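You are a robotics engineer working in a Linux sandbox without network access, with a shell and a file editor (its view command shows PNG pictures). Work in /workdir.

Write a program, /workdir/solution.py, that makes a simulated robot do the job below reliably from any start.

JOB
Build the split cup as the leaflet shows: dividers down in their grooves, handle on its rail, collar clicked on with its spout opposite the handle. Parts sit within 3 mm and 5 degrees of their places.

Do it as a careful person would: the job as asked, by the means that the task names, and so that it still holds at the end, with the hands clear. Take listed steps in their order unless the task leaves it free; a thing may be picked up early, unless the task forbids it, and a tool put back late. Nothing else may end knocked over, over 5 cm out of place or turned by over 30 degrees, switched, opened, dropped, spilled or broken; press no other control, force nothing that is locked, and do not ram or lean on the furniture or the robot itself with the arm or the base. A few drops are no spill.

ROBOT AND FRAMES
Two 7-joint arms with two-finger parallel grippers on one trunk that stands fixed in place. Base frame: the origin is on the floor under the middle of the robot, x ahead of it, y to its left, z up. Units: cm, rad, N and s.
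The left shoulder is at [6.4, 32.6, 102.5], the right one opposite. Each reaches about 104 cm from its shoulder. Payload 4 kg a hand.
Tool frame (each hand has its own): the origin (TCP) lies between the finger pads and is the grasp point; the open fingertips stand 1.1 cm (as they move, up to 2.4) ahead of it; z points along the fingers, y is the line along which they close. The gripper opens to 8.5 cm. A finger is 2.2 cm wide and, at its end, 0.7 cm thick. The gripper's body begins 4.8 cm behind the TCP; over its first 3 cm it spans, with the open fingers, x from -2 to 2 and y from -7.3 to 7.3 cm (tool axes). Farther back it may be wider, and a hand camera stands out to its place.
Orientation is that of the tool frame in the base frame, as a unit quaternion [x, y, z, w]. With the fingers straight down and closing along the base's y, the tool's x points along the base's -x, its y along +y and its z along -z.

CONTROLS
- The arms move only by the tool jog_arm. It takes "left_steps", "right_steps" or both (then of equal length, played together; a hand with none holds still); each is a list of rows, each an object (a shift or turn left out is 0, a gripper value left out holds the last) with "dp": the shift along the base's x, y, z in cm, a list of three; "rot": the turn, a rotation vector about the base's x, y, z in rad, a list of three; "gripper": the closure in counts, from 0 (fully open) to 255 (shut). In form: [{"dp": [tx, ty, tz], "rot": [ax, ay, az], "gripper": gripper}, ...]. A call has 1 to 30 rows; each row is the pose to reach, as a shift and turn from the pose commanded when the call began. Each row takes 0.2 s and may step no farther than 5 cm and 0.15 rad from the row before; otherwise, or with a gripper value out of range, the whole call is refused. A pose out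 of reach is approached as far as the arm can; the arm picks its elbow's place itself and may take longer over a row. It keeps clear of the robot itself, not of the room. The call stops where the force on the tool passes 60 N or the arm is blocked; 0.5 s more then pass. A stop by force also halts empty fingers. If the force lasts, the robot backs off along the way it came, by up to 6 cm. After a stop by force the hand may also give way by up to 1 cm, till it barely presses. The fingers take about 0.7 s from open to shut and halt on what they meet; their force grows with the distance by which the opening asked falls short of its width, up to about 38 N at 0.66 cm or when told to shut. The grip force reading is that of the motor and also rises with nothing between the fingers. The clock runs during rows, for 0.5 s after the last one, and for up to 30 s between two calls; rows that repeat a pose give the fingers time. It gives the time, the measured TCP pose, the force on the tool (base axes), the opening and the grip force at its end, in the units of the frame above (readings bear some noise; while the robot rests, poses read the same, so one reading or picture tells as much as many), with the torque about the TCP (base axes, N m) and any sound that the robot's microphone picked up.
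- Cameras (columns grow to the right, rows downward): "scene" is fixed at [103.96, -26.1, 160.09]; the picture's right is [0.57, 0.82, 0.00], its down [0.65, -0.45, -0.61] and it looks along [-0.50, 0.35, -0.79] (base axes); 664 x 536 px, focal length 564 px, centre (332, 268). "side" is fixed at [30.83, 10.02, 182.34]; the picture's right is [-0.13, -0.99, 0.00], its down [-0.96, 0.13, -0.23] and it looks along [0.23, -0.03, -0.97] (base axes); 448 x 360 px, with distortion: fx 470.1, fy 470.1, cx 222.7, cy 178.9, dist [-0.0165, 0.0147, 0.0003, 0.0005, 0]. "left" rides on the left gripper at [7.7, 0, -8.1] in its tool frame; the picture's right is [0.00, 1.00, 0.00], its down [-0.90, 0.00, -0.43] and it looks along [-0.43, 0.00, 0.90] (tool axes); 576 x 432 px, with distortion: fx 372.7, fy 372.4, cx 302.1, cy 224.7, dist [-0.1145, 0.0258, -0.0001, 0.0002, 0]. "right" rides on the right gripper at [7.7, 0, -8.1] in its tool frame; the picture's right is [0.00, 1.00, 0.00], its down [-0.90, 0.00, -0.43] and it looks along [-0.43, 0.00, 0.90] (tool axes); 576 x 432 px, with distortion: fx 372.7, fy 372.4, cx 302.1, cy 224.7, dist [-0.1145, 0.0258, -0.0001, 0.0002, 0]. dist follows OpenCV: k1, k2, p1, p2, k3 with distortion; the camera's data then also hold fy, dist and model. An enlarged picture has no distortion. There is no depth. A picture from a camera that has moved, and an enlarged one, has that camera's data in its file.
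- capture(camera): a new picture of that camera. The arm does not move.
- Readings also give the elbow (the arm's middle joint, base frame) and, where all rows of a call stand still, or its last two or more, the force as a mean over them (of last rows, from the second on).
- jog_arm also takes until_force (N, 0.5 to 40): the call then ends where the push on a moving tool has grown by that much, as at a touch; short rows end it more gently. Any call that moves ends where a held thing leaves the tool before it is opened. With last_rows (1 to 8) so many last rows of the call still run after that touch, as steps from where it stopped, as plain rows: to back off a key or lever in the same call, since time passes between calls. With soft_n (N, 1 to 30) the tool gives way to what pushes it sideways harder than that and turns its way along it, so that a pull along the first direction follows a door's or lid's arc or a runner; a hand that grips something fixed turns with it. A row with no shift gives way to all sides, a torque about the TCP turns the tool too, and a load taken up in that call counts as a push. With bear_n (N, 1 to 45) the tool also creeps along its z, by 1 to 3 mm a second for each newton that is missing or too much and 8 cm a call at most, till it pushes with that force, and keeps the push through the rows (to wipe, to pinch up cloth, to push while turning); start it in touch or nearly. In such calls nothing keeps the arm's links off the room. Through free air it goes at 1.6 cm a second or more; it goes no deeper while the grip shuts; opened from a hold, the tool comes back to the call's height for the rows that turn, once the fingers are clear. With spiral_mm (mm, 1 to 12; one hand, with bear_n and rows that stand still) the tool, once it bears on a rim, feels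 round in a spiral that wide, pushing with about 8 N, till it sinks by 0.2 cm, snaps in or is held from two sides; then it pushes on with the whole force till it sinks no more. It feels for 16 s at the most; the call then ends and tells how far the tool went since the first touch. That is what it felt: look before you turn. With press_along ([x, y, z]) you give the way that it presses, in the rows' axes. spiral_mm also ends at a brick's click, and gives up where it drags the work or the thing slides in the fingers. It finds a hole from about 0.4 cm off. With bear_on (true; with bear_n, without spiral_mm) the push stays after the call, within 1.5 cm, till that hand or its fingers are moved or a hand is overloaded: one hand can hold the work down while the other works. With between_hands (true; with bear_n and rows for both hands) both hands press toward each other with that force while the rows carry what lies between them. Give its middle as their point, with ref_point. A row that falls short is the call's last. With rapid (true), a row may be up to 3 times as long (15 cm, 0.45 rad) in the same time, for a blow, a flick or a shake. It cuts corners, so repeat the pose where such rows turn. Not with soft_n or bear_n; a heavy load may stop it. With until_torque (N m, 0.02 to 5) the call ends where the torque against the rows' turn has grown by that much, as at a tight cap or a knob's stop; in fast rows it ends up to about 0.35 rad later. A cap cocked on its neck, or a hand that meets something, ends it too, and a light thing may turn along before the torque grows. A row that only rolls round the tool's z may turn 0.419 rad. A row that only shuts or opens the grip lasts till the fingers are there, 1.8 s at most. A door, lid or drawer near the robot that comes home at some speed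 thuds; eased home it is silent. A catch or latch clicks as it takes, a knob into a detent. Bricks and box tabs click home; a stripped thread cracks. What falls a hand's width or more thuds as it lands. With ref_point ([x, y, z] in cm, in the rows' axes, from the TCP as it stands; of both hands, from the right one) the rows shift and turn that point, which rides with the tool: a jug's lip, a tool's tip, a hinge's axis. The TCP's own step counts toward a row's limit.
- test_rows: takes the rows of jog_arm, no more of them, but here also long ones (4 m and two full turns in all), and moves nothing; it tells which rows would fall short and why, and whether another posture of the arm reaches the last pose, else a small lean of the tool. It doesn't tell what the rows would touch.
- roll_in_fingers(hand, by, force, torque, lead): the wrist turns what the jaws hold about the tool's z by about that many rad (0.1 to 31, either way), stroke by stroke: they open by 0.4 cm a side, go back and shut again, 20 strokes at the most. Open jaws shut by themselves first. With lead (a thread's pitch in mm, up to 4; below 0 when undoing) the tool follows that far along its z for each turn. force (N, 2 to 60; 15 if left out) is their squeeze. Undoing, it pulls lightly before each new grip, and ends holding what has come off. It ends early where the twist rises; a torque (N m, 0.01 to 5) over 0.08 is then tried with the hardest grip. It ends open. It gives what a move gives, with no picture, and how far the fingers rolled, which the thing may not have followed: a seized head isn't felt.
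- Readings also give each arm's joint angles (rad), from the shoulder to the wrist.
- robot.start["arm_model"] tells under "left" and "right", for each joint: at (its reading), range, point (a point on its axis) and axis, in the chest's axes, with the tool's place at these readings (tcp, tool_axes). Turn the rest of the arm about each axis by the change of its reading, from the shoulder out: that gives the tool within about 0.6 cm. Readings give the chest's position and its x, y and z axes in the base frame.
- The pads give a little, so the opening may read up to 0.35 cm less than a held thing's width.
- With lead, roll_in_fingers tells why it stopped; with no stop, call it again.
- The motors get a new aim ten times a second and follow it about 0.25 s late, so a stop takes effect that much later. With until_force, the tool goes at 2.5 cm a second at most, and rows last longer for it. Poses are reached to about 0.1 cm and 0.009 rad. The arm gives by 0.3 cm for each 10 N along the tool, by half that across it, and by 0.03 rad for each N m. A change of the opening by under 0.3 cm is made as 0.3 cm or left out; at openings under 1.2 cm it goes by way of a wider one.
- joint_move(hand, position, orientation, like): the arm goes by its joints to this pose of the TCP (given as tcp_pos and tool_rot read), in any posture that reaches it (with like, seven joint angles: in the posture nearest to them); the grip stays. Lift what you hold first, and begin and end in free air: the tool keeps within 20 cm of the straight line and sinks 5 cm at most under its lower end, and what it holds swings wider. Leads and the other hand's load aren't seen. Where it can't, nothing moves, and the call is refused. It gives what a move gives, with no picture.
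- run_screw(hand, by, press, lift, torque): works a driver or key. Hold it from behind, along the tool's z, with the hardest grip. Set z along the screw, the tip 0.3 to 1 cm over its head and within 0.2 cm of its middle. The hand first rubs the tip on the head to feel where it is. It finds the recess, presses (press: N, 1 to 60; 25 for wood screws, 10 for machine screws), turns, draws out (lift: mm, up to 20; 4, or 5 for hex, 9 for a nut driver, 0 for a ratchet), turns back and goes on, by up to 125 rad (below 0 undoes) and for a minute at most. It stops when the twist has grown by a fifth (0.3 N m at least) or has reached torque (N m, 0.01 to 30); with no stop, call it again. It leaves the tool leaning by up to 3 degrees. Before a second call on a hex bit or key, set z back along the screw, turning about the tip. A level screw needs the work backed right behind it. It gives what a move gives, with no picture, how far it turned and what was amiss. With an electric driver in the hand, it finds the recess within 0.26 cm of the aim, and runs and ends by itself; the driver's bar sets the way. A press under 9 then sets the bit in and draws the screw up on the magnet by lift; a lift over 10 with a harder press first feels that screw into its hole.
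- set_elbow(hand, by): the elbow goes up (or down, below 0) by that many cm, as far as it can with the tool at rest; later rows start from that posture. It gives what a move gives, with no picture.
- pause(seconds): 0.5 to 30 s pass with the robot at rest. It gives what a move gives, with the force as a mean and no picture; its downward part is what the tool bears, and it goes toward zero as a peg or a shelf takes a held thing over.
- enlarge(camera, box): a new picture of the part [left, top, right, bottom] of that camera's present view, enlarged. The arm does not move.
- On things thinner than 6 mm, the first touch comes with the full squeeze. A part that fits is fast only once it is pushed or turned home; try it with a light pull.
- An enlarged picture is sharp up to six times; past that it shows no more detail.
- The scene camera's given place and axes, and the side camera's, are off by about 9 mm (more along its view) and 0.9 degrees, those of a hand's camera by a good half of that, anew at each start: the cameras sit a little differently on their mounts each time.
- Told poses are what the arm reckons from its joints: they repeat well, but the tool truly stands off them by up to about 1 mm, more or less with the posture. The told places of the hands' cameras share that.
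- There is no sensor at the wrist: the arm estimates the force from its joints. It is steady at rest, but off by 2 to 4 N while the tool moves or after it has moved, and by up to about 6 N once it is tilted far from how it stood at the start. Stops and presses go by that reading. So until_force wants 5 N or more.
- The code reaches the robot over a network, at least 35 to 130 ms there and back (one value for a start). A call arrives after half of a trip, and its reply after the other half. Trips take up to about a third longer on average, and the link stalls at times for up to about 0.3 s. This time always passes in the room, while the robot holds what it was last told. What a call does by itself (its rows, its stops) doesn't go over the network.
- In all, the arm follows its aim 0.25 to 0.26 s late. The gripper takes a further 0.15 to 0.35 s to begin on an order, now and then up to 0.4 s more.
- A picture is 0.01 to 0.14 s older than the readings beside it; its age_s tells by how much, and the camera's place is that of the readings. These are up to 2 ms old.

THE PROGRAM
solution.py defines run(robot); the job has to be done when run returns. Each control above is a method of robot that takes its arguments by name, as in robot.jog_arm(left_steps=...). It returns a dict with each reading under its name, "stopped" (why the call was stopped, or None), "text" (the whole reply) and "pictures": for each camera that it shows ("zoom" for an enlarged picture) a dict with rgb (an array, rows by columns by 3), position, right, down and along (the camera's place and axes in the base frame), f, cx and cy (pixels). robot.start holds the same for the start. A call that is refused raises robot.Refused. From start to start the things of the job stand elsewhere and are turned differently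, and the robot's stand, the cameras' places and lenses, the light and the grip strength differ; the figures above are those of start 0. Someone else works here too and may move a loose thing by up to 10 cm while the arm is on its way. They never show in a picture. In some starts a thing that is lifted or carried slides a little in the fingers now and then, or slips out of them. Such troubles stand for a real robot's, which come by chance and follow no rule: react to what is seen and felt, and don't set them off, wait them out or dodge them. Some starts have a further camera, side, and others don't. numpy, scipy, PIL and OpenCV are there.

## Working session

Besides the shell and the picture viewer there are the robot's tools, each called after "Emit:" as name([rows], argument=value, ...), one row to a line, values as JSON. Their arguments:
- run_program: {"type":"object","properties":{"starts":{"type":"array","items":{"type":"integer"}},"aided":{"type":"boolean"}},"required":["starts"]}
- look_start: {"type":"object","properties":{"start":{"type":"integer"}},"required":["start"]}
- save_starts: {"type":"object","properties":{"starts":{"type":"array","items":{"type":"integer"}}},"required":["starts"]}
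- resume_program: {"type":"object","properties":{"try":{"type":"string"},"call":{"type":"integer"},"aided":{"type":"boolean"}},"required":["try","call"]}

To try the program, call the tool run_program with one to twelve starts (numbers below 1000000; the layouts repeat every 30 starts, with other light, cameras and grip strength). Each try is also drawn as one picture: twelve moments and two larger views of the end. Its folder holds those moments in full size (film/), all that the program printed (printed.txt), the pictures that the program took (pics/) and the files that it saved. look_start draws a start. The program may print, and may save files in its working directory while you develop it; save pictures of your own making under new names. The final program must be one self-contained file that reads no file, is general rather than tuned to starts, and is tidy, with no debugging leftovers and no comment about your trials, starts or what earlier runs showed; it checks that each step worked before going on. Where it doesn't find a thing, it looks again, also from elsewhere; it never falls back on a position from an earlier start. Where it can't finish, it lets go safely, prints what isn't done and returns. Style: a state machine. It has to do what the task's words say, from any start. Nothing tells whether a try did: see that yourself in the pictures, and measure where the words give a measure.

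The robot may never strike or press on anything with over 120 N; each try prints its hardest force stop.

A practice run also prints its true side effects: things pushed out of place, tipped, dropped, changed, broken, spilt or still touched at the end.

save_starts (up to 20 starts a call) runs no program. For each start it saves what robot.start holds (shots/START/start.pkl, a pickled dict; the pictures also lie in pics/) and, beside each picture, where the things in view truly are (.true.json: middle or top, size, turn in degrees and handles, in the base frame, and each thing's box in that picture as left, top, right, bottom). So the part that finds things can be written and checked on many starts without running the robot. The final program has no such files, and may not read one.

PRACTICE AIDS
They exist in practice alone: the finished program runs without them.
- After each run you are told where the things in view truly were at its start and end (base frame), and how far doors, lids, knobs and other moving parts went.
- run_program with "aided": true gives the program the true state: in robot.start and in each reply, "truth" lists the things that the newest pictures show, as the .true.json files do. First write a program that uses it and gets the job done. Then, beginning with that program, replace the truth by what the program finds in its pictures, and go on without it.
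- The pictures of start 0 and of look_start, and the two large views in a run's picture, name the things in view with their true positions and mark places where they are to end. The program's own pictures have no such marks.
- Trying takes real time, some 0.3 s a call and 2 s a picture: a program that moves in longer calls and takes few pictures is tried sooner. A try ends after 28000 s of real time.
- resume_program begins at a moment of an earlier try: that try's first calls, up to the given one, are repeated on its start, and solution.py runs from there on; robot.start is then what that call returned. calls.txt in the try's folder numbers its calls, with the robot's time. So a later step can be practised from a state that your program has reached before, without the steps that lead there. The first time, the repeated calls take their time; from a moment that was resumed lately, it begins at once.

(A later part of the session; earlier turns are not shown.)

Emit:
run_program(starts=[14,20,22,21,23,24,25,26,27,28,29,3], aided=true)

```text
start 14: the program ran to its end; ended at 741 s after 495 calls; force stops 0; side effects: none; picture: runs/048_start14/film.png
truly, at the start (base frame, cm): white split cup middle [59.3, 9.0, 80.2], turned -62.0 degrees; narrow pink divider middle [52.2, 38.8, 82.2], turned -89.0 degrees; wide teal divider middle [52.5, 27.2, 82.2], turned -89.0 degrees; wide teal divider middle [60.7, 39.0, 82.2], turned -89.0 degrees; narrow pink divider middle [61.0, 27.4, 82.2], turned -89.0 degrees; purple cup handle middle [60.4, -13.6, 79.4], turned 140.0 degrees; grey spout collar middle [50.8, -25.7, 77.9], turned 88.0 degrees; cup parts board middle [55.8, -13.0, 76.4], turned -90.0 degrees; divider stand middle [56.4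, 33.1, 77.6], turned -89.0 degrees; split cup leaflet middle [77.5, 7.0, 89.5], turned -90.0 degrees
truly, at the end (base frame, cm): white split cup middle [53.6, 5.6, 80.2], turned -114.0 degrees; narrow pink divider middle [56.2, 5.0, 81.7], turned -114.0 degrees; wide teal divider middle [54.7, 5.8, 81.7], turned -114.0 degrees; wide teal divider middle [53.0, 6.4, 81.7], turned -114.0 degrees; narrow pink divider middle [51.5, 7.1, 81.7], turned -114.0 degrees; purple cup handle middle [51.1, 0.0, 79.9], turned -114.0 degrees; grey spout collar middle [54.2, 7.0, 84.6], turned -112.0 degrees; divider stand middle [56.3, 33.1, 77.6], turned -89.0 degrees
truly, parts that move: kitchen scale tare button slides from 0 (shut) to 2 (open) mm: -0 at the start, -0 to -0 on the way, -0 at the end
setback in align: the pink divider has slipped out of the fingers
setback in align: the pink divider does not come to rest over its seat
the split cup is built
cpu 114

start 20: the program ran to its end; ended at 1067 s after 723 calls; force stops 0; side effects: none; picture: runs/048_start20/film.png
truly, at the start (base frame, cm): white split cup middle [60.9, 8.4, 80.2], turned -179.0 degrees; narrow pink divider middle [56.2, 38.1, 82.2], turned -88.0 degrees; wide teal divider middle [56.7, 26.5, 82.2], turned -88.0 degrees; wide teal divider middle [64.7, 38.5, 82.2], turned -88.0 degrees; narrow pink divider middle [65.2, 26.9, 82.2], turned -88.0 degrees; purple cup handle middle [53.9, -6.7, 79.4], turned 146.0 degrees; grey spout collar middle [55.9, -25.8, 78.0], turned 107.0 degrees; divider stand middle [60.5, 32.5, 77.6], turned -88.0 degrees; cup parts board middle [62.2, -15.5, 76.4], turned -90.0 degrees
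truly, at the end (base frame, cm): white split cup middle [59.0, 4.7, 80.2], turned -117.0 degrees; narrow pink divider middle [61.6, 4.0, 81.7], turned -117.0 degrees; wide teal divider middle [60.1, 4.8, 81.7], turned -117.0 degrees; wide teal divider middle [58.5, 5.6, 81.7], turned 63.0 degrees; narrow pink divider middle [57.0, 6.4, 81.7], turned -117.0 degrees; purple cup handle middle [56.3, -0.9, 79.9], turned -117.0 degrees; grey spout collar middle [59.7, 6.0, 84.6], turned -117.0 degrees; divider stand middle [60.6, 32.6, 77.6], turned -87.0 degrees
truly, parts that move: kitchen scale tare button slides from 0 (shut) to 2 (open) mm: -0 at the start, -0 to -0 on the way, -0 at the end
setback in insert: the teal divider has slipped out of the fingers
setback in align: the teal divider has slipped out of the fingers
setback in align: the pink divider has slipped out of the fingers
setback in align: the pink divider does not come to rest over its seat
setback in check: the collar is not seen in its place
the split cup is built
cpu 181

start 22: the program ran to its end; ended at 912 s after 611 calls; force stops 0; side effects: none; picture: runs/048_start22/film.png
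truly, at the start (base frame, cm): white split cup middle [67.8, 17.1, 80.2], turned -27.0 degrees; narrow pink divider middle [62.8, 45.3, 82.2], turned -89.0 degrees; wide teal divider middle [63.0, 33.7, 82.2], turned -89.0 degrees; wide teal divider middle [71.3, 45.4, 82.2], turned -89.0 degrees; narrow pink divider middle [71.5, 33.8, 82.2], turned -89.0 degrees; purple cup handle middle [72.1, 2.0, 79.4], turned 35.0 degrees; grey spout collar middle [59.3, -4.7, 78.2], turned -84.0 degrees; divider stand middle [66.9, 39.5, 77.6], turned -89.0 degrees; cup parts board middle [67.2, -5.5, 76.4], turned -90.0 degrees
truly, at the end (base frame, cm): white split cup middle [64.9, 13.2, 80.2], turned -116.0 degrees; narrow pink divider middle [67.5, 12.6, 81.7], turned -116.0 degrees; wide teal divider middle [66.0, 13.3, 81.7], turned -116.0 degrees; wide teal divider middle [64.4, 14.2, 81.7], turned -116.0 degrees; narrow pink divider middle [62.9, 14.8, 81.7], turned -116.0 degrees; purple cup handle middle [62.2, 7.7, 79.9], turned -116.0 degrees; grey spout collar middle [65.6, 14.6, 84.6], turned -117.0 degrees; divider stand middle [66.9, 39.2, 77.6], turned -89.0 degrees
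setback in approach: the cup has been moved
setback in align: the pink divider has slipped out of the fingers
setback in align: the collar is not seen in the fingers
the split cup is built
cpu 179

start 21: the program ran to its end; ended at 2652 s after 1538 calls; force stops 0; side effects: none; picture: runs/048_start21/film.png
truly, at the start (base frame, cm): white split cup middle [71.2, 4.9, 80.2], turned -123.0 degrees; narrow pink divider middle [68.2, 35.3, 82.2], turned -90.0 degrees; wide teal divider middle [68.2, 23.7, 82.2], turned -90.0 degrees; wide teal divider middle [76.7, 35.3, 82.2], turned -90.0 degrees; narrow pink divider middle [76.7, 23.7, 82.2], turned -90.0 degrees; purple cup handle middle [64.4, -7.2, 79.4], turned -118.0 degrees; grey spout collar middle [72.6, -24.0, 78.2], turned -90.0 degrees; cup parts board middle [70.9, -17.4, 76.4], turned -85.0 degrees
truly, at the end (base frame, cm): white split cup middle [69.0, 6.1, 80.2], turned -110.0 degrees; narrow pink divider middle [69.8, 35.8, 82.2], turned -92.0 degrees; wide teal divider middle [77.1, 12.1, 76.5], turned -146.0 degrees; wide teal divider middle [70.0, 6.3, 81.7], turned -110.0 degrees; narrow pink divider middle [77.9, 23.8, 82.2], turned -92.0 degrees; purple cup handle middle [64.4, -7.2, 79.4], turned -118.0 degrees; grey spout collar middle [72.6, -24.0, 78.2], turned -90.0 degrees
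setback in align: the teal divider has slipped out of the fingers
setback in pick: the fingers did not close on the teal divider
setback in locate: the teal divider cannot be taken as it lies
setback in locate: the teal divider cannot be taken as it lies
setback in locate: the teal divider cannot be taken as it lies
setback in locate: the teal divider cannot be taken as it lies
setback in locate: the teal divider cannot be taken as it lies
setback in locate: the teal divider cannot be taken as it lies
setback in locate: the teal divider cannot be taken as it lies
setback in locate: the teal divider cannot be taken as it lies
setback in locate: the teal divider cannot be taken as it lies
setback in locate: the teal divider cannot be taken as it lies
setback in locate: the teal divider cannot be taken as it lies
setback in pick: the fingers did not close on the teal divider
setback in locate: the teal divider cannot be taken as it lies
setback in locate: the teal divider cannot be taken as it lies
setback in locate: the teal divider cannot be taken as it lies
setback in locate: the teal divider cannot be taken as it lies
setback in locate: the teal divider cannot be taken as it lies
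setback in locate: the teal divider cannot be taken as it lies
setback in locate: the teal divider cannot be taken as it lies
setback in locate: the teal divider cannot be taken as it lies
setback in locate: the teal divider cannot be taken as it lies
setback in locate: the teal divider cannot be taken as it lies
setback in locate: the teal divider cannot be taken as it lies
setback in locate: the teal divider cannot be taken as it lies
setback in locate: the teal divider cannot be taken as it lies
setback in locate: the teal divider cannot be taken as it lies
not done: teal divider not in place, pink divider not in place, pink divider not in place, handle not in place, collar not in place, collar not clicked on
cpu 681

start 23: the program ran to its end; ended at 737 s after 483 calls; force stops 0; side effects: none; picture: runs/048_start23/film.png
truly, at the start (base frame, cm): white split cup middle [63.3, 13.2, 80.2], turned -87.0 degrees; narrow pink divider middle [56.9, 38.1, 82.2], turned -87.0 degrees; wide teal divider middle [57.6, 26.5, 82.2], turned -87.0 degrees; wide teal divider middle [65.4, 38.6, 82.2], turned -87.0 degrees; narrow pink divider middle [66.1, 27.0, 82.2], turned -87.0 degrees; purple cup handle middle [53.0, -2.7, 79.4], turned 44.0 degrees; grey spout collar middle [60.2, -14.1, 78.2], turned -150.0 degrees; cup parts board middle [61.0, -7.3, 76.4], turned -90.0 degrees; divider stand middle [61.2, 32.6, 77.6], turned -87.0 degrees
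truly, at the end (base frame, cm): white split cup middle [60.4, 11.5, 80.2], turned -115.0 degrees; narrow pink divider middle [63.0, 10.9, 81.7], turned -115.0 degrees; wide teal divider middle [61.5, 11.7, 81.7], turned 65.0 degrees; wide teal divider middle [59.8, 12.5, 81.7], turned -115.0 degrees; narrow pink divider middle [58.2, 13.1, 81.7], turned -115.0 degrees; purple cup handle middle [57.8, 5.9, 79.9], turned -115.0 degrees; grey spout collar middle [61.1, 12.9, 84.6], turned -117.0 degrees; divider stand middle [61.2, 32.6, 77.6], turned -87.0 degrees
truly, parts that move: kitchen scale tare button slides from 0 (shut) to 2 (open) mm: -0 at the start, -0 to -0 on the way, -0 at the end
setback in align: the teal divider has slipped out of the fingers
the split cup is built
cpu 118

start 24: the program ran to its end; ended at 1961 s after 1269 calls; force stops 0; side effects: none; picture: runs/048_start24/film.png
truly, at the start (base frame, cm): white split cup middle [57.1, 4.3, 80.2], turned -104.0 degrees; narrow pink divider middle [51.7, 30.8, 82.2], turned -87.0 degrees; wide teal divider middle [52.3, 19.2, 82.2], turned -87.0 degrees; wide teal divider middle [60.1, 31.3, 82.2], turned -87.0 degrees; narrow pink divider middle [60.8, 19.7, 82.2], turned -87.0 degrees; purple cup handle middle [64.5, -14.1, 79.4], turned -126.0 degrees; grey spout collar middle [50.0, -12.0, 78.1], turned 102.0 degrees; cup parts board middle [57.2, -20.5, 76.4], turned -90.0 degrees; divider stand middle [56.0, 25.2, 77.6], turned -87.0 degrees; split cup leaflet middle [77.5, 2.0, 89.5], turned -90.0 degrees
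truly, at the end (base frame, cm): white split cup middle [56.0, 3.6, 80.2], turned -117.0 degrees; narrow pink divider middle [51.5, 30.8, 82.2], turned -87.0 degrees; wide teal divider middle [57.0, 3.7, 81.7], turned 63.0 degrees; wide teal divider middle [53.5, 31.0, 81.9], turned -82.0 degrees; narrow pink divider middle [60.8, 19.7, 82.2], turned -87.0 degrees; purple cup handle middle [64.5, -14.1, 79.4], turned -126.0 degrees; grey spout collar middle [50.0, -12.0, 78.1], turned 102.0 degrees; divider stand middle [56.0, 25.2, 77.6], turned -87.0 degrees
setback in align: the teal divider has slipped out of the fingers
setback in align: the teal divider has slipped out of the fingers
setback in locate: the teal divider was not found
setback in locate: the teal divider was not found
setback in locate: the teal divider was not found
setback in locate: the teal divider was not found
setback in locate: the teal divider was not found
setback in locate: the teal divider was not found
setback in locate: the teal divider was not found
setback in locate: the teal divider was not found
setback in locate: the teal divider was not found
setback in locate: the teal divider was not found
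setback in locate: the teal divider was not found
setback in locate: the teal divider was not found
setback in locate: the teal divider was not found
setback in locate: the teal divider was not found
setback in locate: the teal divider was not found
setback in locate: the teal divider was not found
setback in locate: the teal divider was not found
setback in locate: the teal divider was not found
setback in locate: the teal divider was not found
setback in locate: the teal divider was not found
setback in locate: the teal divider was not found
setback in locate: the teal divider was not found
setback in locate: the teal divider was not found
setback in locate: the teal divider was not found
setback in locate: the teal divider was not found
setback in locate: the teal divider was not found
setback in locate: the teal divider was not found
not done: teal divider not in place, pink divider not in place, pink divider not in place, handle not in place, collar not in place, collar not clicked on
cpu 680

start 25: the program ran to its end; ended at 753 s after 522 calls; force stops 0; side effects: none; picture: runs/048_start25/film.png
truly, at the start (base frame, cm): white split cup middle [64.1, 16.3, 80.2], turned 37.0 degrees; narrow pink divider middle [56.3, 45.3, 82.2], turned -84.0 degrees; wide teal divider middle [57.5, 33.8, 82.2], turned -84.0 degrees; wide teal divider middle [64.7, 46.2, 82.2], turned -84.0 degrees; narrow pink divider middle [66.0, 34.7, 82.2], turned -84.0 degrees; purple cup handle middle [57.5, 2.2, 79.4], turned 166.0 degrees; grey spout collar middle [55.3, -16.4, 78.2], turned 164.0 degrees; cup parts board middle [61.6, -9.6, 76.4], turned -89.0 degrees; divider stand middle [60.9, 39.9, 77.6], turned -84.0 degrees
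truly, at the end (base frame, cm): white split cup middle [57.8, 14.8, 80.2], turned -114.0 degrees; narrow pink divider middle [60.4, 14.3, 81.7], turned -114.0 degrees; wide teal divider middle [57.1, 15.6, 81.7], turned -114.0 degrees; wide teal divider middle [58.8, 14.9, 81.7], turned -114.0 degrees; narrow pink divider middle [55.6, 16.4, 81.7], turned -114.0 degrees; purple cup handle middle [55.2, 9.1, 79.9], turned -114.0 degrees; grey spout collar middle [58.4, 16.2, 84.6], turned -114.0 degrees; divider stand middle [60.8, 39.9, 77.6], turned -84.0 degrees
setback in align: the teal divider has slipped out of the fingers
the split cup is built
cpu 121

start 26: the program ran to its end; ended at 696 s after 468 calls; force stops 0; side effects: none; picture: runs/048_start26/film.png
truly, at the start (base frame, cm): white split cup middle [69.6, 4.4, 80.2], turned 103.0 degrees; narrow pink divider middle [61.6, 30.3, 82.2], turned -87.0 degrees; wide teal divider middle [62.2, 18.7, 82.2], turned -87.0 degrees; wide teal divider middle [70.1, 30.8, 82.2], turned -87.0 degrees; narrow pink divider middle [70.7, 19.2, 82.2], turned -87.0 degrees; purple cup handle middle [69.7, -11.3, 79.4], turned 164.0 degrees; grey spout collar middle [61.0, -22.5, 78.2], turned 1.0 degrees; cup parts board middle [67.2, -20.5, 76.4], turned -90.0 degrees
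truly, at the end (base frame, cm): white split cup middle [64.2, 0.8, 80.2], turned -115.0 degrees; narrow pink divider middle [66.8, 0.3, 81.7], turned -115.0 degrees; wide teal divider middle [65.3, 1.0, 81.7], turned -115.0 degrees; wide teal divider middle [63.6, 1.7, 81.7], turned -115.0 degrees; narrow pink divider middle [62.0, 2.4, 81.7], turned -115.0 degrees; purple cup handle middle [61.6, -4.8, 79.9], turned -115.0 degrees; grey spout collar middle [64.8, 2.2, 84.6], turned -115.0 degrees
truly, parts that move: kitchen scale tare button slides from 0 (shut) to 2 (open) mm: -0 at the start, -0 to -0 on the way, -0 at the end
setback in align: the pink divider has slipped out of the fingers
the split cup is built
cpu 120

start 27: the program ran to its end; ended at 618 s after 433 calls; force stops 0; side effects: none; picture: runs/048_start27/film.png
truly, at the start (base frame, cm): white split cup middle [60.9, 16.9, 80.2], turned -179.0 degrees; narrow pink divider middle [51.1, 42.8, 82.2], turned -91.0 degrees; wide teal divider middle [50.9, 31.2, 82.2], turned -91.0 degrees; wide teal divider middle [59.6, 42.6, 82.2], turned -91.0 degrees; narrow pink divider middle [59.4, 31.0, 82.2], turned -91.0 degrees; purple cup handle middle [56.5, -1.3, 79.4], turned -151.0 degrees; grey spout collar middle [60.1, -15.1, 78.2], turned -80.0 degrees; divider stand middle [55.0, 36.9, 77.6], turned -91.0 degrees; cup parts board middle [55.6, -8.5, 76.4], turned -87.0 degrees; split cup leaflet middle [77.5, 17.0, 89.5], turned -90.0 degrees
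truly, at the end (base frame, cm): white split cup middle [54.6, 11.8, 80.2], turned -116.0 degrees; narrow pink divider middle [57.2, 11.2, 81.7], turned -116.0 degrees; wide teal divider middle [55.7, 11.9, 81.7], turned -116.0 degrees; wide teal divider middle [54.0, 12.8, 81.7], turned -116.0 degrees; narrow pink divider middle [52.6, 13.5, 81.7], turned -116.0 degrees; purple cup handle middle [51.9, 6.2, 79.9], turned -116.0 degrees; grey spout collar middle [55.2, 13.1, 84.6], turned -115.0 degrees; divider stand middle [55.1, 36.9, 77.6], turned -91.0 degrees
truly, parts that move: kitchen scale tare button slides from 0 (shut) to 2 (open) mm: -0 at the start, -0 to -0 on the way, -0 at the end
setback in align: the pink divider has slipped out of the fingers
the split cup is built
cpu 107

start 28: the program ran to its end; ended at 766 s after 494 calls; force stops 0; side effects: none; picture: runs/048_start28/film.png
truly, at the start (base frame, cm): white split cup middle [67.0, 15.9, 80.2], turned 173.0 degrees; narrow pink divider middle [62.0, 44.3, 82.2], turned -86.0 degrees; wide teal divider middle [62.8, 32.7, 82.2], turned -86.0 degrees; wide teal divider middle [70.5, 44.9, 82.2], turned -86.0 degrees; narrow pink divider middle [71.3, 33.3, 82.2], turned -86.0 degrees; purple cup handle middle [71.1, 3.1, 79.4], turned 159.0 degrees; grey spout collar middle [67.8, -17.8, 78.2], turned -170.0 degrees; divider stand middle [66.4, 38.8, 77.6], turned -86.0 degrees; cup parts board middle [65.3, -6.5, 76.4], turned -87.0 degrees
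truly, at the end (base frame, cm): white split cup middle [64.4, 14.5, 80.2], turned -115.0 degrees; narrow pink divider middle [66.9, 13.9, 81.7], turned -115.0 degrees; wide teal divider middle [65.4, 14.6, 81.7], turned -115.0 degrees; wide teal divider middle [63.7, 15.3, 81.7], turned -115.0 degrees; narrow pink divider middle [62.2, 16.1, 81.7], turned -115.0 degrees; purple cup handle middle [61.8, 8.8, 79.9], turned -114.0 degrees; grey spout collar middle [65.0, 15.9, 84.6], turned -114.0 degrees; divider stand middle [66.4, 38.8, 77.6], turned -86.0 degrees
truly, parts that move: kitchen scale tare button slides from 0 (shut) to 2 (open) mm: -0 at the start, -0 to -0 on the way, -0 at the end
setback in align: the teal divider has slipped out of the fingers
setback in align: the collar has slipped out of the fingers
the split cup is built
cpu 145

start 29: the program ran to its end; ended at 2797 s after 1816 calls; force stops 0; side effects: none; picture: runs/048_start29/film.png
truly, at the start (base frame, cm): white split cup middle [72.1, 4.0, 80.2], turned -78.0 degrees; narrow pink divider middle [66.5, 32.1, 82.2], turned -90.0 degrees; wide teal divider middle [66.4, 20.5, 82.2], turned -90.0 degrees; wide teal divider middle [75.0, 32.0, 82.2], turned -90.0 degrees; narrow pink divider middle [74.9, 20.4, 82.2], turned -90.0 degrees; purple cup handle middle [63.2, -20.5, 79.4], turned 76.0 degrees; grey spout collar middle [71.9, -33.0, 78.1], turned -164.0 degrees
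truly, at the end (base frame, cm): white split cup middle [68.1, -0.5, 80.2], turned -114.0 degrees; narrow pink divider middle [72.2, 13.8, 79.4], turned 90.0 degrees; wide teal divider middle [69.2, -0.4, 81.7], turned -114.0 degrees; wide teal divider middle [67.5, 0.3, 81.7], turned -114.0 degrees; narrow pink divider middle [70.7, -1.1, 81.7], turned -114.0 degrees; purple cup handle middle [63.2, -20.5, 79.4], turned 76.0 degrees; grey spout collar middle [71.9, -33.0, 78.1], turned -164.0 degrees
setback in align: the pink divider has slipped out of the fingers
setback in locate: the pink divider cannot be taken as it lies
setback in pick: the fingers did not close on the pink divider
setback in pick: the fingers did not close on the pink divider
setback in pick: the fingers did not close on the pink divider
setback in pick: the fingers did not close on the pink divider
setback in pick: the fingers did not close on the pink divider
setback in pick: the fingers did not close on the pink divider
setback in pick: the fingers did not close on the pink divider
setback in pick: the fingers did not close on the pink divider
setback in pick: the fingers did not close on the pink divider
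setback in pick: the fingers did not close on the pink divider
setback in pick: the fingers did not close on the pink divider
setback in pick: the fingers did not close on the pink divider
setback in pick: the fingers did not close on the pink divider
setback in pick: the fingers did not close on the pink divider
setback in pick: the fingers did not close on the pink divider
setback in pick: the fingers did not close on the pink divider
setback in pick: the fingers did not close on the pink divider
setback in pick: the fingers did not close on the pink divider
setback in pick: the fingers did not close on the pink divider
setback in pick: the fingers did not close on the pink divider
setback in pick: the fingers did not close on the pink divider
setback in pick: the fingers did not close on the pink divider
setback in pick: the fingers did not close on the pink divider
setback in pick: the fingers did not close on the pink divider
setback in pick: the fingers did not close on the pink divider
not done: pink divider not in place, handle not in place, collar not in place, collar not clicked on
cpu 645

start 3: the program ran to its end; ended at 700 s after 459 calls; force stops 0; side effects: none; picture: runs/048_start3/film.png
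truly, at the start (base frame, cm): white split cup middle [68.0, -4.8, 80.2], turned 143.0 degrees; narrow pink divider middle [61.2, 27.2, 82.2], turned -91.0 degrees; wide teal divider middle [61.0, 15.6, 82.2], turned -91.0 degrees; wide teal divider middle [69.7, 27.1, 82.2], turned -91.0 degrees; narrow pink divider middle [69.5, 15.5, 82.2], turned -91.0 degrees; purple cup handle middle [61.6, -19.1, 79.4], turned 23.0 degrees; grey spout collar middle [70.2, -37.2, 78.2], turned 134.0 degrees; divider stand middle [65.1, 21.3, 77.6], turned -91.0 degrees; cup parts board middle [66.1, -26.6, 76.4], turned -94.0 degrees
truly, at the end (base frame, cm): white split cup middle [65.6, -0.4, 80.2], turned -115.0 degrees; narrow pink divider middle [68.2, -1.0, 81.7], turned -115.0 degrees; wide teal divider middle [66.7, -0.2, 81.7], turned -115.0 degrees; wide teal divider middle [65.0, 0.6, 81.7], turned -115.0 degrees; narrow pink divider middle [63.5, 1.3, 81.7], turned -115.0 degrees; purple cup handle middle [63.0, -6.0, 79.9], turned -115.0 degrees; grey spout collar middle [66.2, 1.0, 84.6], turned -117.0 degrees
truly, parts that move: kitchen scale tare button slides from 0 (shut) to 2 (open) mm: -0 at the start, -0 to -0 on the way, -0 at the end
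setback in align: the teal divider has slipped out of the fingers
the split cup is built
cpu 108
```

```bash
cd /workdir; for s in 21 24 29; do echo "=== $s"; n=$(grep -n "INJECTED" runs/048_start$s/notes.txt | sed -n 1p | cut -d: -f1); sed -n "$n,\$p" runs/048_start$s/notes.txt | grep -v "route None\|STATE \(survey\|choose\|recover\|inspect\)\|\] mount\|coarse \(handle\|collar\)\|\] table\|\] rim\|^\[[0-9]*\] $\|\] inspect\|\] check" | head -44 | cut -c1-190; done
```

```text
=== 21
[115] INJECTED at [70.79  9.97 87.49] yaw 65.1 tilt 0.2
>> setback in align: the teal divider has slipped out of the fingers
[141] coarse teal divider 0.7 [76.89 35.24 76.63] yaw 88.6 tilt 0.0 0.89 <off [ 0.19 -0.06 -0.27] -1.4 true tilt 0>
[141] coarse teal divider 0.49 [74.03 15.42 76.84] yaw 48.5 tilt 94.0 0.86 <off [ 0.   -0.16 -0.03] 0.5 true tilt 93>
[141] coarse pink divider 0.69 [68.31 35.24 76.69] yaw -91.1 tilt 0.0 0.83 <off [ 0.11 -0.06 -0.21] -1.1 true tilt 0>
[141] coarse pink divider 0.68 [76.8  23.58 76.69] yaw -91.2 tilt 0.0 0.8 <off [ 0.1  -0.12 -0.21] -1.2 true tilt 0>
[153] loose teal divider 0.17 [73.08  5.84 86.92] yaw 5.3 tilt 83.5 <off [ -4.21 -11.48  11.02] -42.7 true tilt 93>
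[153] coarse teal divider 0.7 [76.89 35.24 76.63] yaw 88.6 tilt 0.0 0.89 <off [ 0.19 -0.06 -0.27] -1.4 true tilt 0>
[153] coarse teal divider 0.49 [74.03 15.41 76.83] yaw 48.6 tilt 94.0 0.88 <off [ 0.01 -0.17 -0.04] 0.6 true tilt 93>
[153] coarse pink divider 0.69 [68.31 35.24 76.69] yaw -91.1 tilt 0.0 0.83 <off [ 0.11 -0.06 -0.21] -1.1 true tilt 0>
[153] coarse pink divider 0.68 [76.8  23.58 76.69] yaw -91.2 tilt 0.0 0.8 <off [ 0.1  -0.12 -0.21] -1.2 true tilt 0>
[153] STATE locate teal divider t 235.5
[159] loose teal divider 0.87 [76.71 35.27 76.78] yaw 89.7 tilt 0.1 <off [ 0.01 -0.02 -0.12] -0.3 true tilt 0>
[159] STATE approach teal divider t 253.0
[159] plan left 2.18 grasp t [ 0.    0.32 10.63] r [ 118.71 -118.71   16.68] 2.6 goal [69.23  5.99 76.37] yaw 70.1 tilt 0.0 align
[163] before grasp 0.86 t [-0.04  0.04  0.05] r [-0.   -0.06  0.04] <off [-0.03 -0.06 -0.07] -0.3 true tilt 0>
[164] STATE pick teal divider t 261.2
[166] gripped 2.59 36.6 [-1.3 -1.6  0.8] t [ 0.05  0.1  -0.02] r [-0.26 -0.19 -0.17]
[167] lifted 2.59 [-1.5 -0.7  1.2]
[167] STATE align teal divider t 268.0
[168] route [[17.0, 35.2, 16.7], [12.8, 35.2, 16.7], [12.3, 16.8, 16.7], [12.3, 16.8, 22.1], [9.6, 6.1, 22.1]]
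[178] cup 0.92 t [ 0.03 -0.01  0.01] r [ 0.  -0.  -0.1] <off [-0.03 -0.07  0.03] 0.0 true tilt 0>
[178] held 0.95 moved t [-0.01  0.01 -0.03] r [-0.2  -0.24 -0.24] to seat t [-0.07 -0.13 11.06] r [-0.47 -0.03  0.02] <off [-0.04 -0.05 -0.06] 0.1 true tilt 1> [(0.95), (0.95), (0.73)]
[182] cup 0.94 t [-0.02  0.03  0.03] r [-0.   -0.   -0.04] <off [ 0.01 -0.06  0.05] 0.0 true tilt 0>
[182] held 0.94 moved t [ 0.01 -0.01  0.01] r [-0.02  0.03 -0.11] to seat t [-0.16 -0.1   8.6 ] r [-0.2   0.39 -0.09] <off [-0.02 -0.08  0.  ] -0.1 true tilt 0> [(0.94), (0.94), (0.75)]
[183] STATE insert teal divider t 288.4
[185] lower 6.8 (0, 0) t [-0.16 -0.12  6.74] r [-0.2   0.39 -0.09] [-1.6  1.  -0.1] [ 0.05 -0.22  0.06]
[186] lower -0.3 (0, 0) t [-0.21 -0.13 -0.04] r [-0.3   0.28  0.04] [-0.6 -0.7  2.8] [ 0.16 -0.13  0.19]
[188] STATE check teal divider t 299.6
[190] cup 0.95 t [0.08 0.17 0.05] r [-0.  -0.   0.2] <off [-0.06 -0.1   0.08] 0.2 true tilt 0>
[195] STATE locate teal divider t 307.4
[204] loose teal divider 0.96 [74.02 15.51 76.79] yaw 48.3 tilt 93.5 <off [-0.01 -0.09 -0.03] 0.3 true tilt 93>
[204] STATE approach teal divider t 325.3
[204] plan left 31.77 grasp t [0.4  2.77 1.31] r [ 34.19 -76.58  93.94] 2.0 goal [74.31 17.03 76.79] yaw 18.3 tilt 93.5 slide
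[208] before grasp 1.0 t [ 0.05  0.01 -0.04] r [-0.03 -0.02 -0.01] <off [-0.01 -0.03 -0.01] 0.3 true tilt 93>
[209] STATE slide teal divider t 335.5
[211] touch t [ 0.05 -0.1  -0.02] r [-0.12 -0.23  0.01] [-1.4 -0.1  2.1]
[212] slid t [-0.04 -0.2  -0.07] r [ 0.43 -0.16 -0.05] [-1.9 -0.2  5.6]
[214] STATE locate teal divider t 343.2
[220] loose teal divider 1.0 [74.05 16.54 76.85] yaw 33.7 tilt 93.7 <off [ 0.   -0.05  0.01] -0.3 true tilt 94>
[220] STATE approach teal divider t 349.4
[220] plan left 36.75 grasp t [2.21 1.69 3.95] r [89.   15.69 15.69] 7.9 goal [75.1  -7.25 76.98] yaw -45.0 tilt 90.0 set_down
[226] before grasp 0.92 t [-0.05 -0.02 -0.02] r [-0.    0.07  0.98] <off [-0.04 -0.05 -0.01] -0.3 true tilt 94>
[227] STATE pick teal divider t 364.2
=== 24
=== 29
[191] INJECTED at [72.12 22.6  81.85] yaw 89.3 tilt 0.1
>> setback in align: the pink divider has slipped out of the fingers
[219] coarse pink divider 0.75 [74.92 20.37 76.76] yaw -91.0 tilt 0.0 0.79 <off [ 0.12 -0.03 -0.14] -1.0 true tilt 0>
[219] coarse pink divider 0.58 [70.86 23.94 77.01] yaw 0.0 tilt 90.0 0.88 <off [ 0.06 -0.06  0.01] 0.0 true tilt 90>
[228] loose pink divider 0.25 [79.36 -3.67 83.72] yaw -71.7 tilt 59.8 <off [  0.36 -25.89   4.19] 18.3 true tilt 0>
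[228] coarse pink divider 0.75 [74.92 20.37 76.76] yaw -91.0 tilt 0.0 0.79 <off [ 0.12 -0.03 -0.14] -1.0 true tilt 0>
[228] coarse pink divider 0.58 [70.86 23.94 77.01] yaw 0.0 tilt 90.0 0.88 <off [ 0.06 -0.06  0.01] 0.0 true tilt 90>
[228] STATE locate pink divider t 335.0
[238] loose pink divider 0.9 [70.82 24.01 76.89] yaw -0.1 tilt 89.9 <off [ 0.01  0.01 -0.1 ] -0.1 true tilt 90>
>> setback in locate: the pink divider cannot be taken as it lies
[266] coarse pink divider 0.55 [74.92 20.36 76.8 ] yaw -91.7 tilt 0.0 0.84 <off [ 0.12 -0.04 -0.1 ] -1.7 true tilt 0>
[266] coarse pink divider 0.5 [70.86 23.94 76.98] yaw 0.0 tilt 89.6 0.77 <off [ 0.06 -0.06  0.02] 0.0 true tilt 90>
[275] loose pink divider 0.2 [68.94 -5.55 90.31] yaw 95.0 tilt 121.6 <off [ -1.38 -25.41   5.33] 5.0 true tilt 0>
[275] coarse pink divider 0.55 [74.92 20.36 76.8 ] yaw -91.7 tilt 0.0 0.84 <off [ 0.12 -0.04 -0.1 ] -1.7 true tilt 0>
[275] coarse pink divider 0.5 [70.86 23.94 76.98] yaw 0.0 tilt 89.6 0.77 <off [ 0.06 -0.06  0.02] 0.0 true tilt 90>
[275] STATE locate pink divider t 408.8
[285] loose pink divider 0.84 [74.9  20.45 76.76] yaw 89.2 tilt 0.1 <off [ 0.09  0.05 -0.14] -0.8 true tilt 0>
[285] STATE approach pink divider t 435.3
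[285] plan left 3.52 grasp t [ 0.    0.48 10.58] r [ 114.04 -114.04   24.24] 2.6 goal [70.73 -1.15 76.51] yaw 65.6 tilt 0.0 align
[289] before grasp 0.78 t [-0.02  0.08 -0.07] r [0.15 0.04 0.22] <off [ 0.02  0.03 -0.21] -0.5 true tilt 0>
[290] STATE pick pink divider t 443.2
[292] gripped 2.59 32.4 [1.9 0.6 1.1] t [-0.01  0.05  0.03] r [0.38 0.15 0.03]
[293] lifted 2.59 [-0.5  1.6 -2.3]
[293] STATE align pink divider t 449.8
[294] route [[15.0, 20.4, 16.4], [15.6, 5.5, 16.4], [15.6, 5.5, 22.1], [11.0, -1.0, 22.1]]
[302] cup 0.95 t [-0.05 -0.05 -0.09] r [-0.    0.    0.13] <off [ 0.   -0.03  0.04] -0.2 true tilt 0>
[302] held 0.99 moved t [ 0.05 -0.01  0.25] r [ 0.26  0.22 -0.31] to seat t [-0.1  -0.04 11.45] r [ 0.21  0.01 -0.35] <off [0.02 0.01 0.04] -0.6 true tilt 0> [(0.99), (0.99), (0.61)]
[306] cup 0.91 t [ 0.01  0.02 -0.11] r [-0.    0.    0.03] <off [ 0.02 -0.05  0.02] -0.2 true tilt 0>
[306] held 1.0 moved t [-0.04  0.   -0.07] r [-0.07  0.1   0.06] to seat t [-0.07 -0.02  8.49] r [0.03 0.18 0.14] <off [ 0.02 -0.05 -0.03] -0.1 true tilt 0> [(1.0), (1.0), (0.84)]
[307] STATE insert pink divider t 466.1
[309] lower 6.8 (0, 0) t [-0.09  0.01  6.75] r [0.03 0.18 0.14] [0.7 1.5 1.6] [-0.26  0.22  0.02]
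[310] lower -0.3 (0, 0) t [-0.05 -0.1   0.1 ] r [-0.14 -0.2   0.2 ] [0.8 2.5 5.9] [-0.28  0.3   0.22]
[312] STATE check pink divider t 477.6
[314] cup 0.82 t [ 0.05 -0.01 -0.12] r [-0.    0.    0.42] <off [-0.01 -0.1   0.01] 0.2 true tilt 0>
[317] STATE locate pink divider t 482.8
[325] loose pink divider 0.92 [70.77 24.01 76.91] yaw -0.1 tilt 89.9 <off [ 0.07  0.01 -0.09] -0.1 true tilt 90>
[325] STATE approach pink divider t 491.5
[325] plan left 25.3 grasp t [-0.8   2.77  4.  ] r [89.   15.69 15.69] 2.0 goal [77.36 14.36 76.91] yaw -60.1 tilt 89.9 slide
[329] before grasp 1.0 t [-0.04  0.01  0.04] r [-0.03  0.02  0.04] <off [ 0.02 -0.03 -0.07] -0.1 true tilt 90>
[330] STATE slide pink divider t 501.4
[332] touch t [ 0.01  0.09 -0.02] r [ 0.13 -0.1  -0.02] [-0.5  0.3  1.2]
[333] slid t [-0.07 -0.03 -0.06] r [ 0.26 -0.02  0.03] [-2.4  3.3  5.8]
[335] STATE locate pink divider t 510.8
[342] loose pink divider 0.87 [73.94 18.66 76.9 ] yaw -6.7 tilt 90.0 <off [ 0.02 -0.   -0.1 ] 0.3 true tilt 90>sed: -e expression #1, char 1: unknown command: ','
```

```bash
cd /workdir && cat src/e_find.py; n=$(grep -n "slipped" runs/048_start24/notes.txt | sed -n 1p | cut -d: -f1); sed -n "$((n-5)),\$p" runs/048_start24/notes.txt | grep -v "route None\|STATE \(choose\|recover\|inspect\)\|\] mount\|coarse \(handle\|collar\)\|\] table\|\] rim\|^\[[0-9]*\] $\|\] inspect\|\] check\|\] cup\|\] held\|\] lower" | head -50 | cut -c1-170
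```

```text
# ---------------------------------------------------------------- finding things

def tint_mask(view, tint):
    """The pixels of a colour, judged against the white of the table."""
    if "tints" not in view.layers:
        logs = np.log(cv2.GaussianBlur(view.rgb, (0, 0), 0.8) + 4)
        light = logs.mean(2)
        pale = (light > np.percentile(light, 55)) & (np.ptp(logs, axis=2) < 0.35) & (light < 5.5)
        if view.mount.white is None:
            view.mount.white = np.median(logs[pale], 0)
        view.layers["tints"] = logs - view.mount.white
    logs = view.layers["tints"]
    red, blue, light = logs[..., 0] - logs[..., 1], logs[..., 2] - logs[..., 1], logs.mean(2)
    if tint == "teal":
        mask = (red < -0.33) & (blue > -0.1) & (blue < 0.35)
    elif tint == "pink":
        mask = (red > 0.55) & (blue > 0.1) & (red > blue)
    elif tint == "purple":
        mask = (blue > 0.35) & (blue > red + 0.2) & (red > -0.05)
    elif tint == "grey":
        mask = (blue - red > 0.04) & (np.abs(red + 0.1) < 0.12) & (light < -0.25) & (light > -1.9)
        mask = ndimage.binary_opening(ndimage.binary_closing(mask, iterations=1), iterations=1)
    else:
        mask = (blue - red < -0.3) & (blue < -0.15)
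    return mask


def beside(view, shape, frame, margin):
    """The pixels that lie more than this many away from those which the body covers."""
    mask = np.ones(view.rgb.shape[:2], np.uint8)
    for corners in shape.solids:
        local = apply(inverse(view.camera) @ frame, corners)
        if local[:, 2].min() > 0.5:
            cv2.fillConvexPoly(mask, cv2.convexHull(view.pixels(local).astype(np.int32)), 0)
    return cv2.erode(mask, np.ones((2 * margin + 1,) * 2, np.uint8)) > 0


def open_pixels(view):
    """The pixels in which the camera's own fingers are not in the way."""
    if "open" not in view.layers:
        view.layers["open"] = beside(view, *view.blockers[0], margin=7).astype(np.float32)
    return view.layers["open"]


class Grid:
    """Square cells over a level area; the first index runs along x."""

    def __init__(self, low, high, cell):
        self.low, self.cell = np.array(low[:2], float), cell
        self.size = np.ceil((np.array(high[:2]) - self.low) / cell).astype(int) + 1
        self.x, self.y = self.low[:, None, None] + cell * np.indices(self.size)

    def distance(self, point):
        return np.hypot(self.x - point[0], self.y - point[1])

    def warp(self, view, image, z):
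        """What the view shows of the level plane at height z; 0 outside the picture."""
        cells = np.array([[0, self.cell, self.low[0]], [self.cell, 0, self.low[1]], [0, 0, z], [0, 0, 1]])
        lens = np.array([[view.f, 0, view.centre[0]], [0, view.f, view.centre[1]], [0, 0, 1]])
        return cv2.warpPerspective(image, lens @ (inverse(view.camera) @ cells)[:3], self.size[::-1],
                                   flags=cv2.INTER_LINEAR | cv2.WARP_INVERSE_MAP)

    def blend(self, views, images, z, doubt):
        """The mean over the views that see each cell, less where few of them do."""
        total = sum(self.warp(v, image * open_pixels(v), z) for v, image in zip(views, images))
        return total / (sum(self.warp(v, open_pixels(v), z) for v in views) + doubt)

    def peak(self, score):
        index = np.unravel_index(score.argmax(), score.shape)
        return float(score[index]), self.x[index], self.y[index]


def find_leaflet(pairs):
    """The sloping plane of the leaflet's print as (normal toward the robot, offset), or None."""
    sift, points = cv2.SIFT_create(), []
    for pair in pairs:
        (marks_a, codes_a), (marks_b, codes_b) = [
            sift.detectAndCompute(v.rgb.mean(2).astype(np.uint8), open_pixels(v).astype(np.uint8))
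            for v in pair]
        if min(len(marks_a), len(marks_b)) < 2:
            continue
        eye_a, eye_b = (view.camera[:3, 3] for view in pair)
        for best, second in cv2.BFMatcher().knnMatch(codes_a, codes_b, k=2):
            rays = np.c_[pair[0].ray(marks_a[best.queryIdx].pt), -pair[1].ray(marks_b[best.trainIdx].pt)]
            depth = np.linalg.lstsq(rays, eye_b - eye_a, rcond=None)[0]
            meets = np.linalg.norm(rays @ depth - (eye_b - eye_a)) < 0.5 and 15 < depth[0] < 100
            if best.distance < 0.8 * second.distance and meets:
                points.append(eye_a + rays[:, 0] * depth[0])
    if len(points) < 25:
        return None
    points, chance, inliers = np.array(points), np.random.default_rng(0), []
    for a, b, c in points[chance.integers(len(points), size=(3000, 3))]:
        normal = unit(np.cross(b - a, c - a))
        if abs(normal[0]) > 0.6:
            inliers = max(inliers, points[np.abs((points - a) @ normal) < 0.7], key=len)
    if len(inliers) < 25:
        return None
    middle = inliers.mean(0)
    normal = np.linalg.svd(inliers - middle, full_matrices=False)[2][2]
    normal *= -np.sign(normal[0])
    return normal, -normal @ middle


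def find_rim(views, grid, heights):
    """Score and middle of the likeliest sharp ring of the cup's size that is darker inside."""
    reach = round((CUP_INNER + 1.5) / grid.cell)
    offsets = np.indices((2 * reach + 1,) * 2) - reach
    radii = np.maximum(np.hypot(*offsets), 1)
    sharp, soft = (np.exp(-0.5 * ((radii * grid.cell - CUP_INNER) / w) ** 2) for w in (0.15, 0.6))
    kernels = (offsets / radii * (sharp / sharp.sum() - 0.8 * soft / soft.sum())).astype(np.float32)
    greys = [np.log(cv2.GaussianBlur(view.rgb.mean(2), (0, 0), 0.7) + 4) for view in views]
    found = []
    for z in heights:
        total = seen = 0
        for view, grey in zip(views, greys):
            valid = ndimage.minimum_filter(grid.warp(view, open_pixels(view), z), 3)
            slope = np.array(np.gradient(grid.warp(view, grey, z)))
            slope *= valid / (np.hypot(*slope) + 0.05)
            score = sum(cv2.filter2D(s, -1, kernel) for s, kernel in zip(slope, kernels))
            total, seen = total + ndimage.maximum_filter(score, 5), seen + valid
        value, x, y = grid.peak(cv2.blur(total, (3, 3)) / (cv2.blur(seen, (reach, reach)) + 1))
        found.append((value, np.array([x, y, z])))
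    return max(found, key=lambda entry: entry[0])


def centre_on_rim(view, cup):
    """Gives the view the play that lays the rim which it shows on the rim of the cup's pose."""
    rim = apply(cup, UP * CUP_HEIGHT)
    _, seen = find_rim([view], Grid(rim - 8, rim + 8, 0.15), rim[2] + np.arange(-2, 2.1, 0.5))
    view.play[:3] = (rim - seen) @ view.camera[:3, :3]


def find_table_edge(views, grid, z):
    """The x of the long line where the picture turns lighter toward the things."""
    slopes = []
    for view in views:
        valid = ndimage.minimum_filter(grid.warp(view, open_pixels(view), z), 5) > 0.99
        slope = np.gradient(grid.warp(view, np.log(view.rgb[..., 2] + 4), z), axis=0)
        slopes.append(np.percentile(np.where(valid, slope, 0), 40, axis=1))
    strength = np.sum(np.maximum(slopes, 0), 0)
    return grid.x[np.flatnonzero(strength > 0.35 * strength.max())[-1], 0]


def fill_boards(wood):
    """The mask with each large patch filled to the rectangle round it and the rest left out."""
    filled = np.zeros(wood.shape, np.uint8)
    patches, count = ndimage.label(ndimage.binary_opening(wood, iterations=2))
    for label in range(1, count + 1):
        cells = np.argwhere(patches == label)[:, ::-1].astype(np.int32)
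        if len(cells) > 150:
            cv2.fillConvexPoly(filled, cv2.boxPoints(cv2.minAreaRect(cells)).round().astype(np.int32), 1)
    return filled > 0


def search(shape, tint, rests, views, grid, likely=1.0, others=()):
    """Resting poses, best first with their scores, at which the shape's edges meet colour borders.

    `rests` are the ways of lying about the grid's origin; each is tried at every turn and cell.
    Standing upright counts as a little likelier than the others, and `likely` weighs the cells.
    The borders of the `others`, which are bodies of the same colour, are left out.
    """
    middle = np.r_[grid.x.mean(), grid.y.mean(), rests[0][2, 3]]
    nearness = []
    for view in views:
        mask = tint_mask(view, tint)
        border = mask & ~ndimage.binary_erosion(mask, border_value=1)
        width = 1.3 * grid.cell * view.f / np.linalg.norm(middle - view.camera[:3, 3])
        for body in others:
            border &= beside(view, *body, margin=round(0.6 * width))
        distance = cv2.distanceTransform((~border).astype(np.uint8), cv2.DIST_L2, 3)
        nearness.append(1 / (1 + (np.minimum(distance, 500) / width) ** 2))
    points = shape.points[::max(1, len(shape.points) // 80)]
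    pad, levels, found = math.ceil(np.linalg.norm(points, axis=1).max() / grid.cell) + 1, {}, []
    wide = Grid(grid.low - pad * grid.cell, grid.low + (grid.size + pad) * grid.cell, grid.cell)
    for rest, turn in itertools.product(rests, np.arange(0, 2 * math.pi, rad(10))):
        frame, score = spin(z=turn) @ rest, np.zeros(grid.size, np.float32)
        for x, y, z in np.round(apply(frame, points) / grid.cell).astype(int) + (pad, pad, 0):
            if z not in levels:
                levels[z] = wide.blend(views, nearness, z * grid.cell, doubt=0.5)
            score += levels[z][x:x + grid.size[0], y:y + grid.size[1]]
        value, x, y = grid.peak(score * likely / len(points))
        found.append((value if rest[2, 2] > 0.99 else 0.92 * value, shift(x, y) @ frame))
    return sorted(found, key=lambda entry: -entry[0])


[111] lifted 0.24 [-0.4 -0.7  0. ]
[111] STATE align teal divider t 175.3
[112] route [[8.1, 19.2, 16.6], [12.3, 19.2, 16.6], [9.7, 14.2, 16.6], [9.7, 14.2, 22.2], [13.0, 3.7, 22.2]]
[117]    ! jog_arm ['stopped in row 6 (left hand): the held thing left the tool; the commanded pose is now the measured one']
>> setback in align: the teal divider has slipped out of the fingers
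[119] STATE survey teal divider t 187.5
[144] coarse teal divider 0.69 [60.22 31.22 76.7 ] yaw 91.4 tilt 0.0 0.83 <off [ 0.12 -0.08 -0.2 ] -1.6 true tilt 0>
[144] coarse teal divider 0.34 [53.59  8.5  76.62] yaw 30.0 tilt 0.0 0.5 <off [ 0.19  4.6  -2.68] -86.0 true tilt 90>
[144] coarse pink divider 0.69 [60.76 19.62 76.79] yaw -87.0 tilt 0.0 0.84 <off [-0.04 -0.08 -0.11] -0.0 true tilt 0>
[144] coarse pink divider 0.68 [51.69 30.76 76.76] yaw -87.9 tilt 0.0 0.81 <off [-0.01 -0.04 -0.14] -0.9 true tilt 0>
[157] loose teal divider 0.99 [58.19  6.12 84.51] yaw -64.5 tilt 89.8 <off [ 0.01 -0.06 -0.07] -0.5 true tilt 90>
[157] coarse teal divider 0.69 [60.22 31.22 76.7 ] yaw 91.4 tilt 0.0 0.83 <off [ 0.12 -0.08 -0.2 ] -1.6 true tilt 0>
[157] coarse pink divider 0.69 [60.76 19.62 76.79] yaw -87.0 tilt 0.0 0.84 <off [-0.04 -0.08 -0.11] -0.0 true tilt 0>
[157] coarse pink divider 0.68 [51.69 30.76 76.76] yaw -87.9 tilt 0.0 0.81 <off [-0.01 -0.04 -0.14] -0.9 true tilt 0>
[157] STATE locate teal divider t 230.3
[163] loose teal divider 1.0 [58.21  6.15 84.48] yaw -64.6 tilt 89.9 <off [ 0.02 -0.02 -0.11] -0.6 true tilt 90>
[163] STATE approach teal divider t 249.6
[163] plan left 4.83 grasp t [ 0.    0.48 10.58] r [ 114.04 -114.04   24.24] 2.6 goal [56.98  3.58 76.36] yaw 62.3 tilt 0.0 align
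[167] before grasp 0.49 t [-0.04  0.03 -0.02] r [ 0.08  0.01 -0.11] <off [ 0.03  0.02 -0.09] -0.6 true tilt 90>
[168] STATE pick teal divider t 258.0
[170] gripped 2.59 30.7 [ 1.5 -1.5  1.1] t [0.03 0.07 0.03] r [ 0.13 -0.24 -0.01]
[171] lifted 2.59 [ 0.  -0.2 -0.7]
[171] STATE align teal divider t 264.1
[172] route [[4.6, 1.6, 14.2], [4.6, 1.6, 16.2], [12.5, 3.8, 24.0], [12.5, 3.8, 22.0]]
[186] STATE insert teal divider t 282.6
[191] STATE check teal divider t 293.9
[196] STATE locate teal divider t 297.9
[202] loose teal divider 0.86 [60.19 31.25 76.67] yaw 92.8 tilt 0.0 <off [ 0.09 -0.05 -0.23] -0.2 true tilt 0>
[202] STATE approach teal divider t 304.3
[202] plan left 0.33 grasp t [ 0.   0.  10.7] r [180.   0.   0.] 0.22 goal [55.33  4.44 76.37] yaw 63.3 tilt 0.0 align
[207] before grasp 0.86 t [-0.04  0.12 -0.01] r [0.17 0.08 0.03] <off [-0.01 -0.08 -0.24] -0.1 true tilt 0>
[208] STATE pick teal divider t 314.8
[210] gripped 0.24 25.3 [ 0.  -1.   1.4] t [-0.   -0.01  0.04] r [-0.01  0.26  0.1 ]
[211] lifted 0.24 [-0.8 -0.7  0.3]
[211] STATE align teal divider t 320.7
[212] route [[16.0, 31.2, 16.5], [11.8, 31.2, 16.5], [13.2, 15.3, 16.5], [13.2, 15.3, 22.1], [11.2, 4.4, 22.1]]
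[213]    ! jog_arm ['stopped in row 3 (left hand): the held thing left the tool; the commanded pose is now the measured one']
>> setback in align: the teal divider has slipped out of the fingers
[217] STATE survey teal divider t 330.9
[240] coarse pink divider 0.71 [60.79 19.68 76.74] yaw -88.0 tilt 0.0 0.82 <off [-0.01 -0.02 -0.16] -1.0 true tilt 0>
[240] coarse pink divider 0.66 [51.79 30.86 76.91] yaw -86.7 tilt 2.9 0.73 <off [0.03 0.05 0.01] 0.3 true tilt 2>
[252] loose teal divider 0.61 [59.14  3.59 76.63] yaw -116.7 tilt 14.7 <off [0.95 0.5  0.06] 0.3 true tilt 0>
[252] coarse pink divider 0.71 [60.79 19.68 76.74] yaw -88.0 tilt 0.0 0.82 <off [-0.01 -0.02 -0.16] -1.0 true tilt 0>
[252] coarse pink divider 0.66 [51.79 30.86 76.91] yaw -86.7 tilt 2.9 0.73 <off [0.03 0.05 0.01] 0.3 true tilt 2>
[252] STATE locate teal divider t 369.3
>> setback in locate: the teal divider was not found
[254] STATE survey teal divider t 388.9
[277] coarse pink divider 0.7 [60.79 19.69 76.71] yaw -87.8 tilt 0.0 0.84 <off [-0.01 -0.01 -0.19] -0.8 true tilt 0>
[277] coarse pink divider 0.67 [51.79 30.89 76.88] yaw -86.9 tilt 2.8 0.71 <off [ 0.03  0.06 -0.03] 0.1 true tilt 2>
[289] loose teal divider 0.14 [59.51 -5.74 88.04] yaw -173.2 tilt 97.2 <off [ 1.5  -4.28  5.68] -56.2 true tilt 0>
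```

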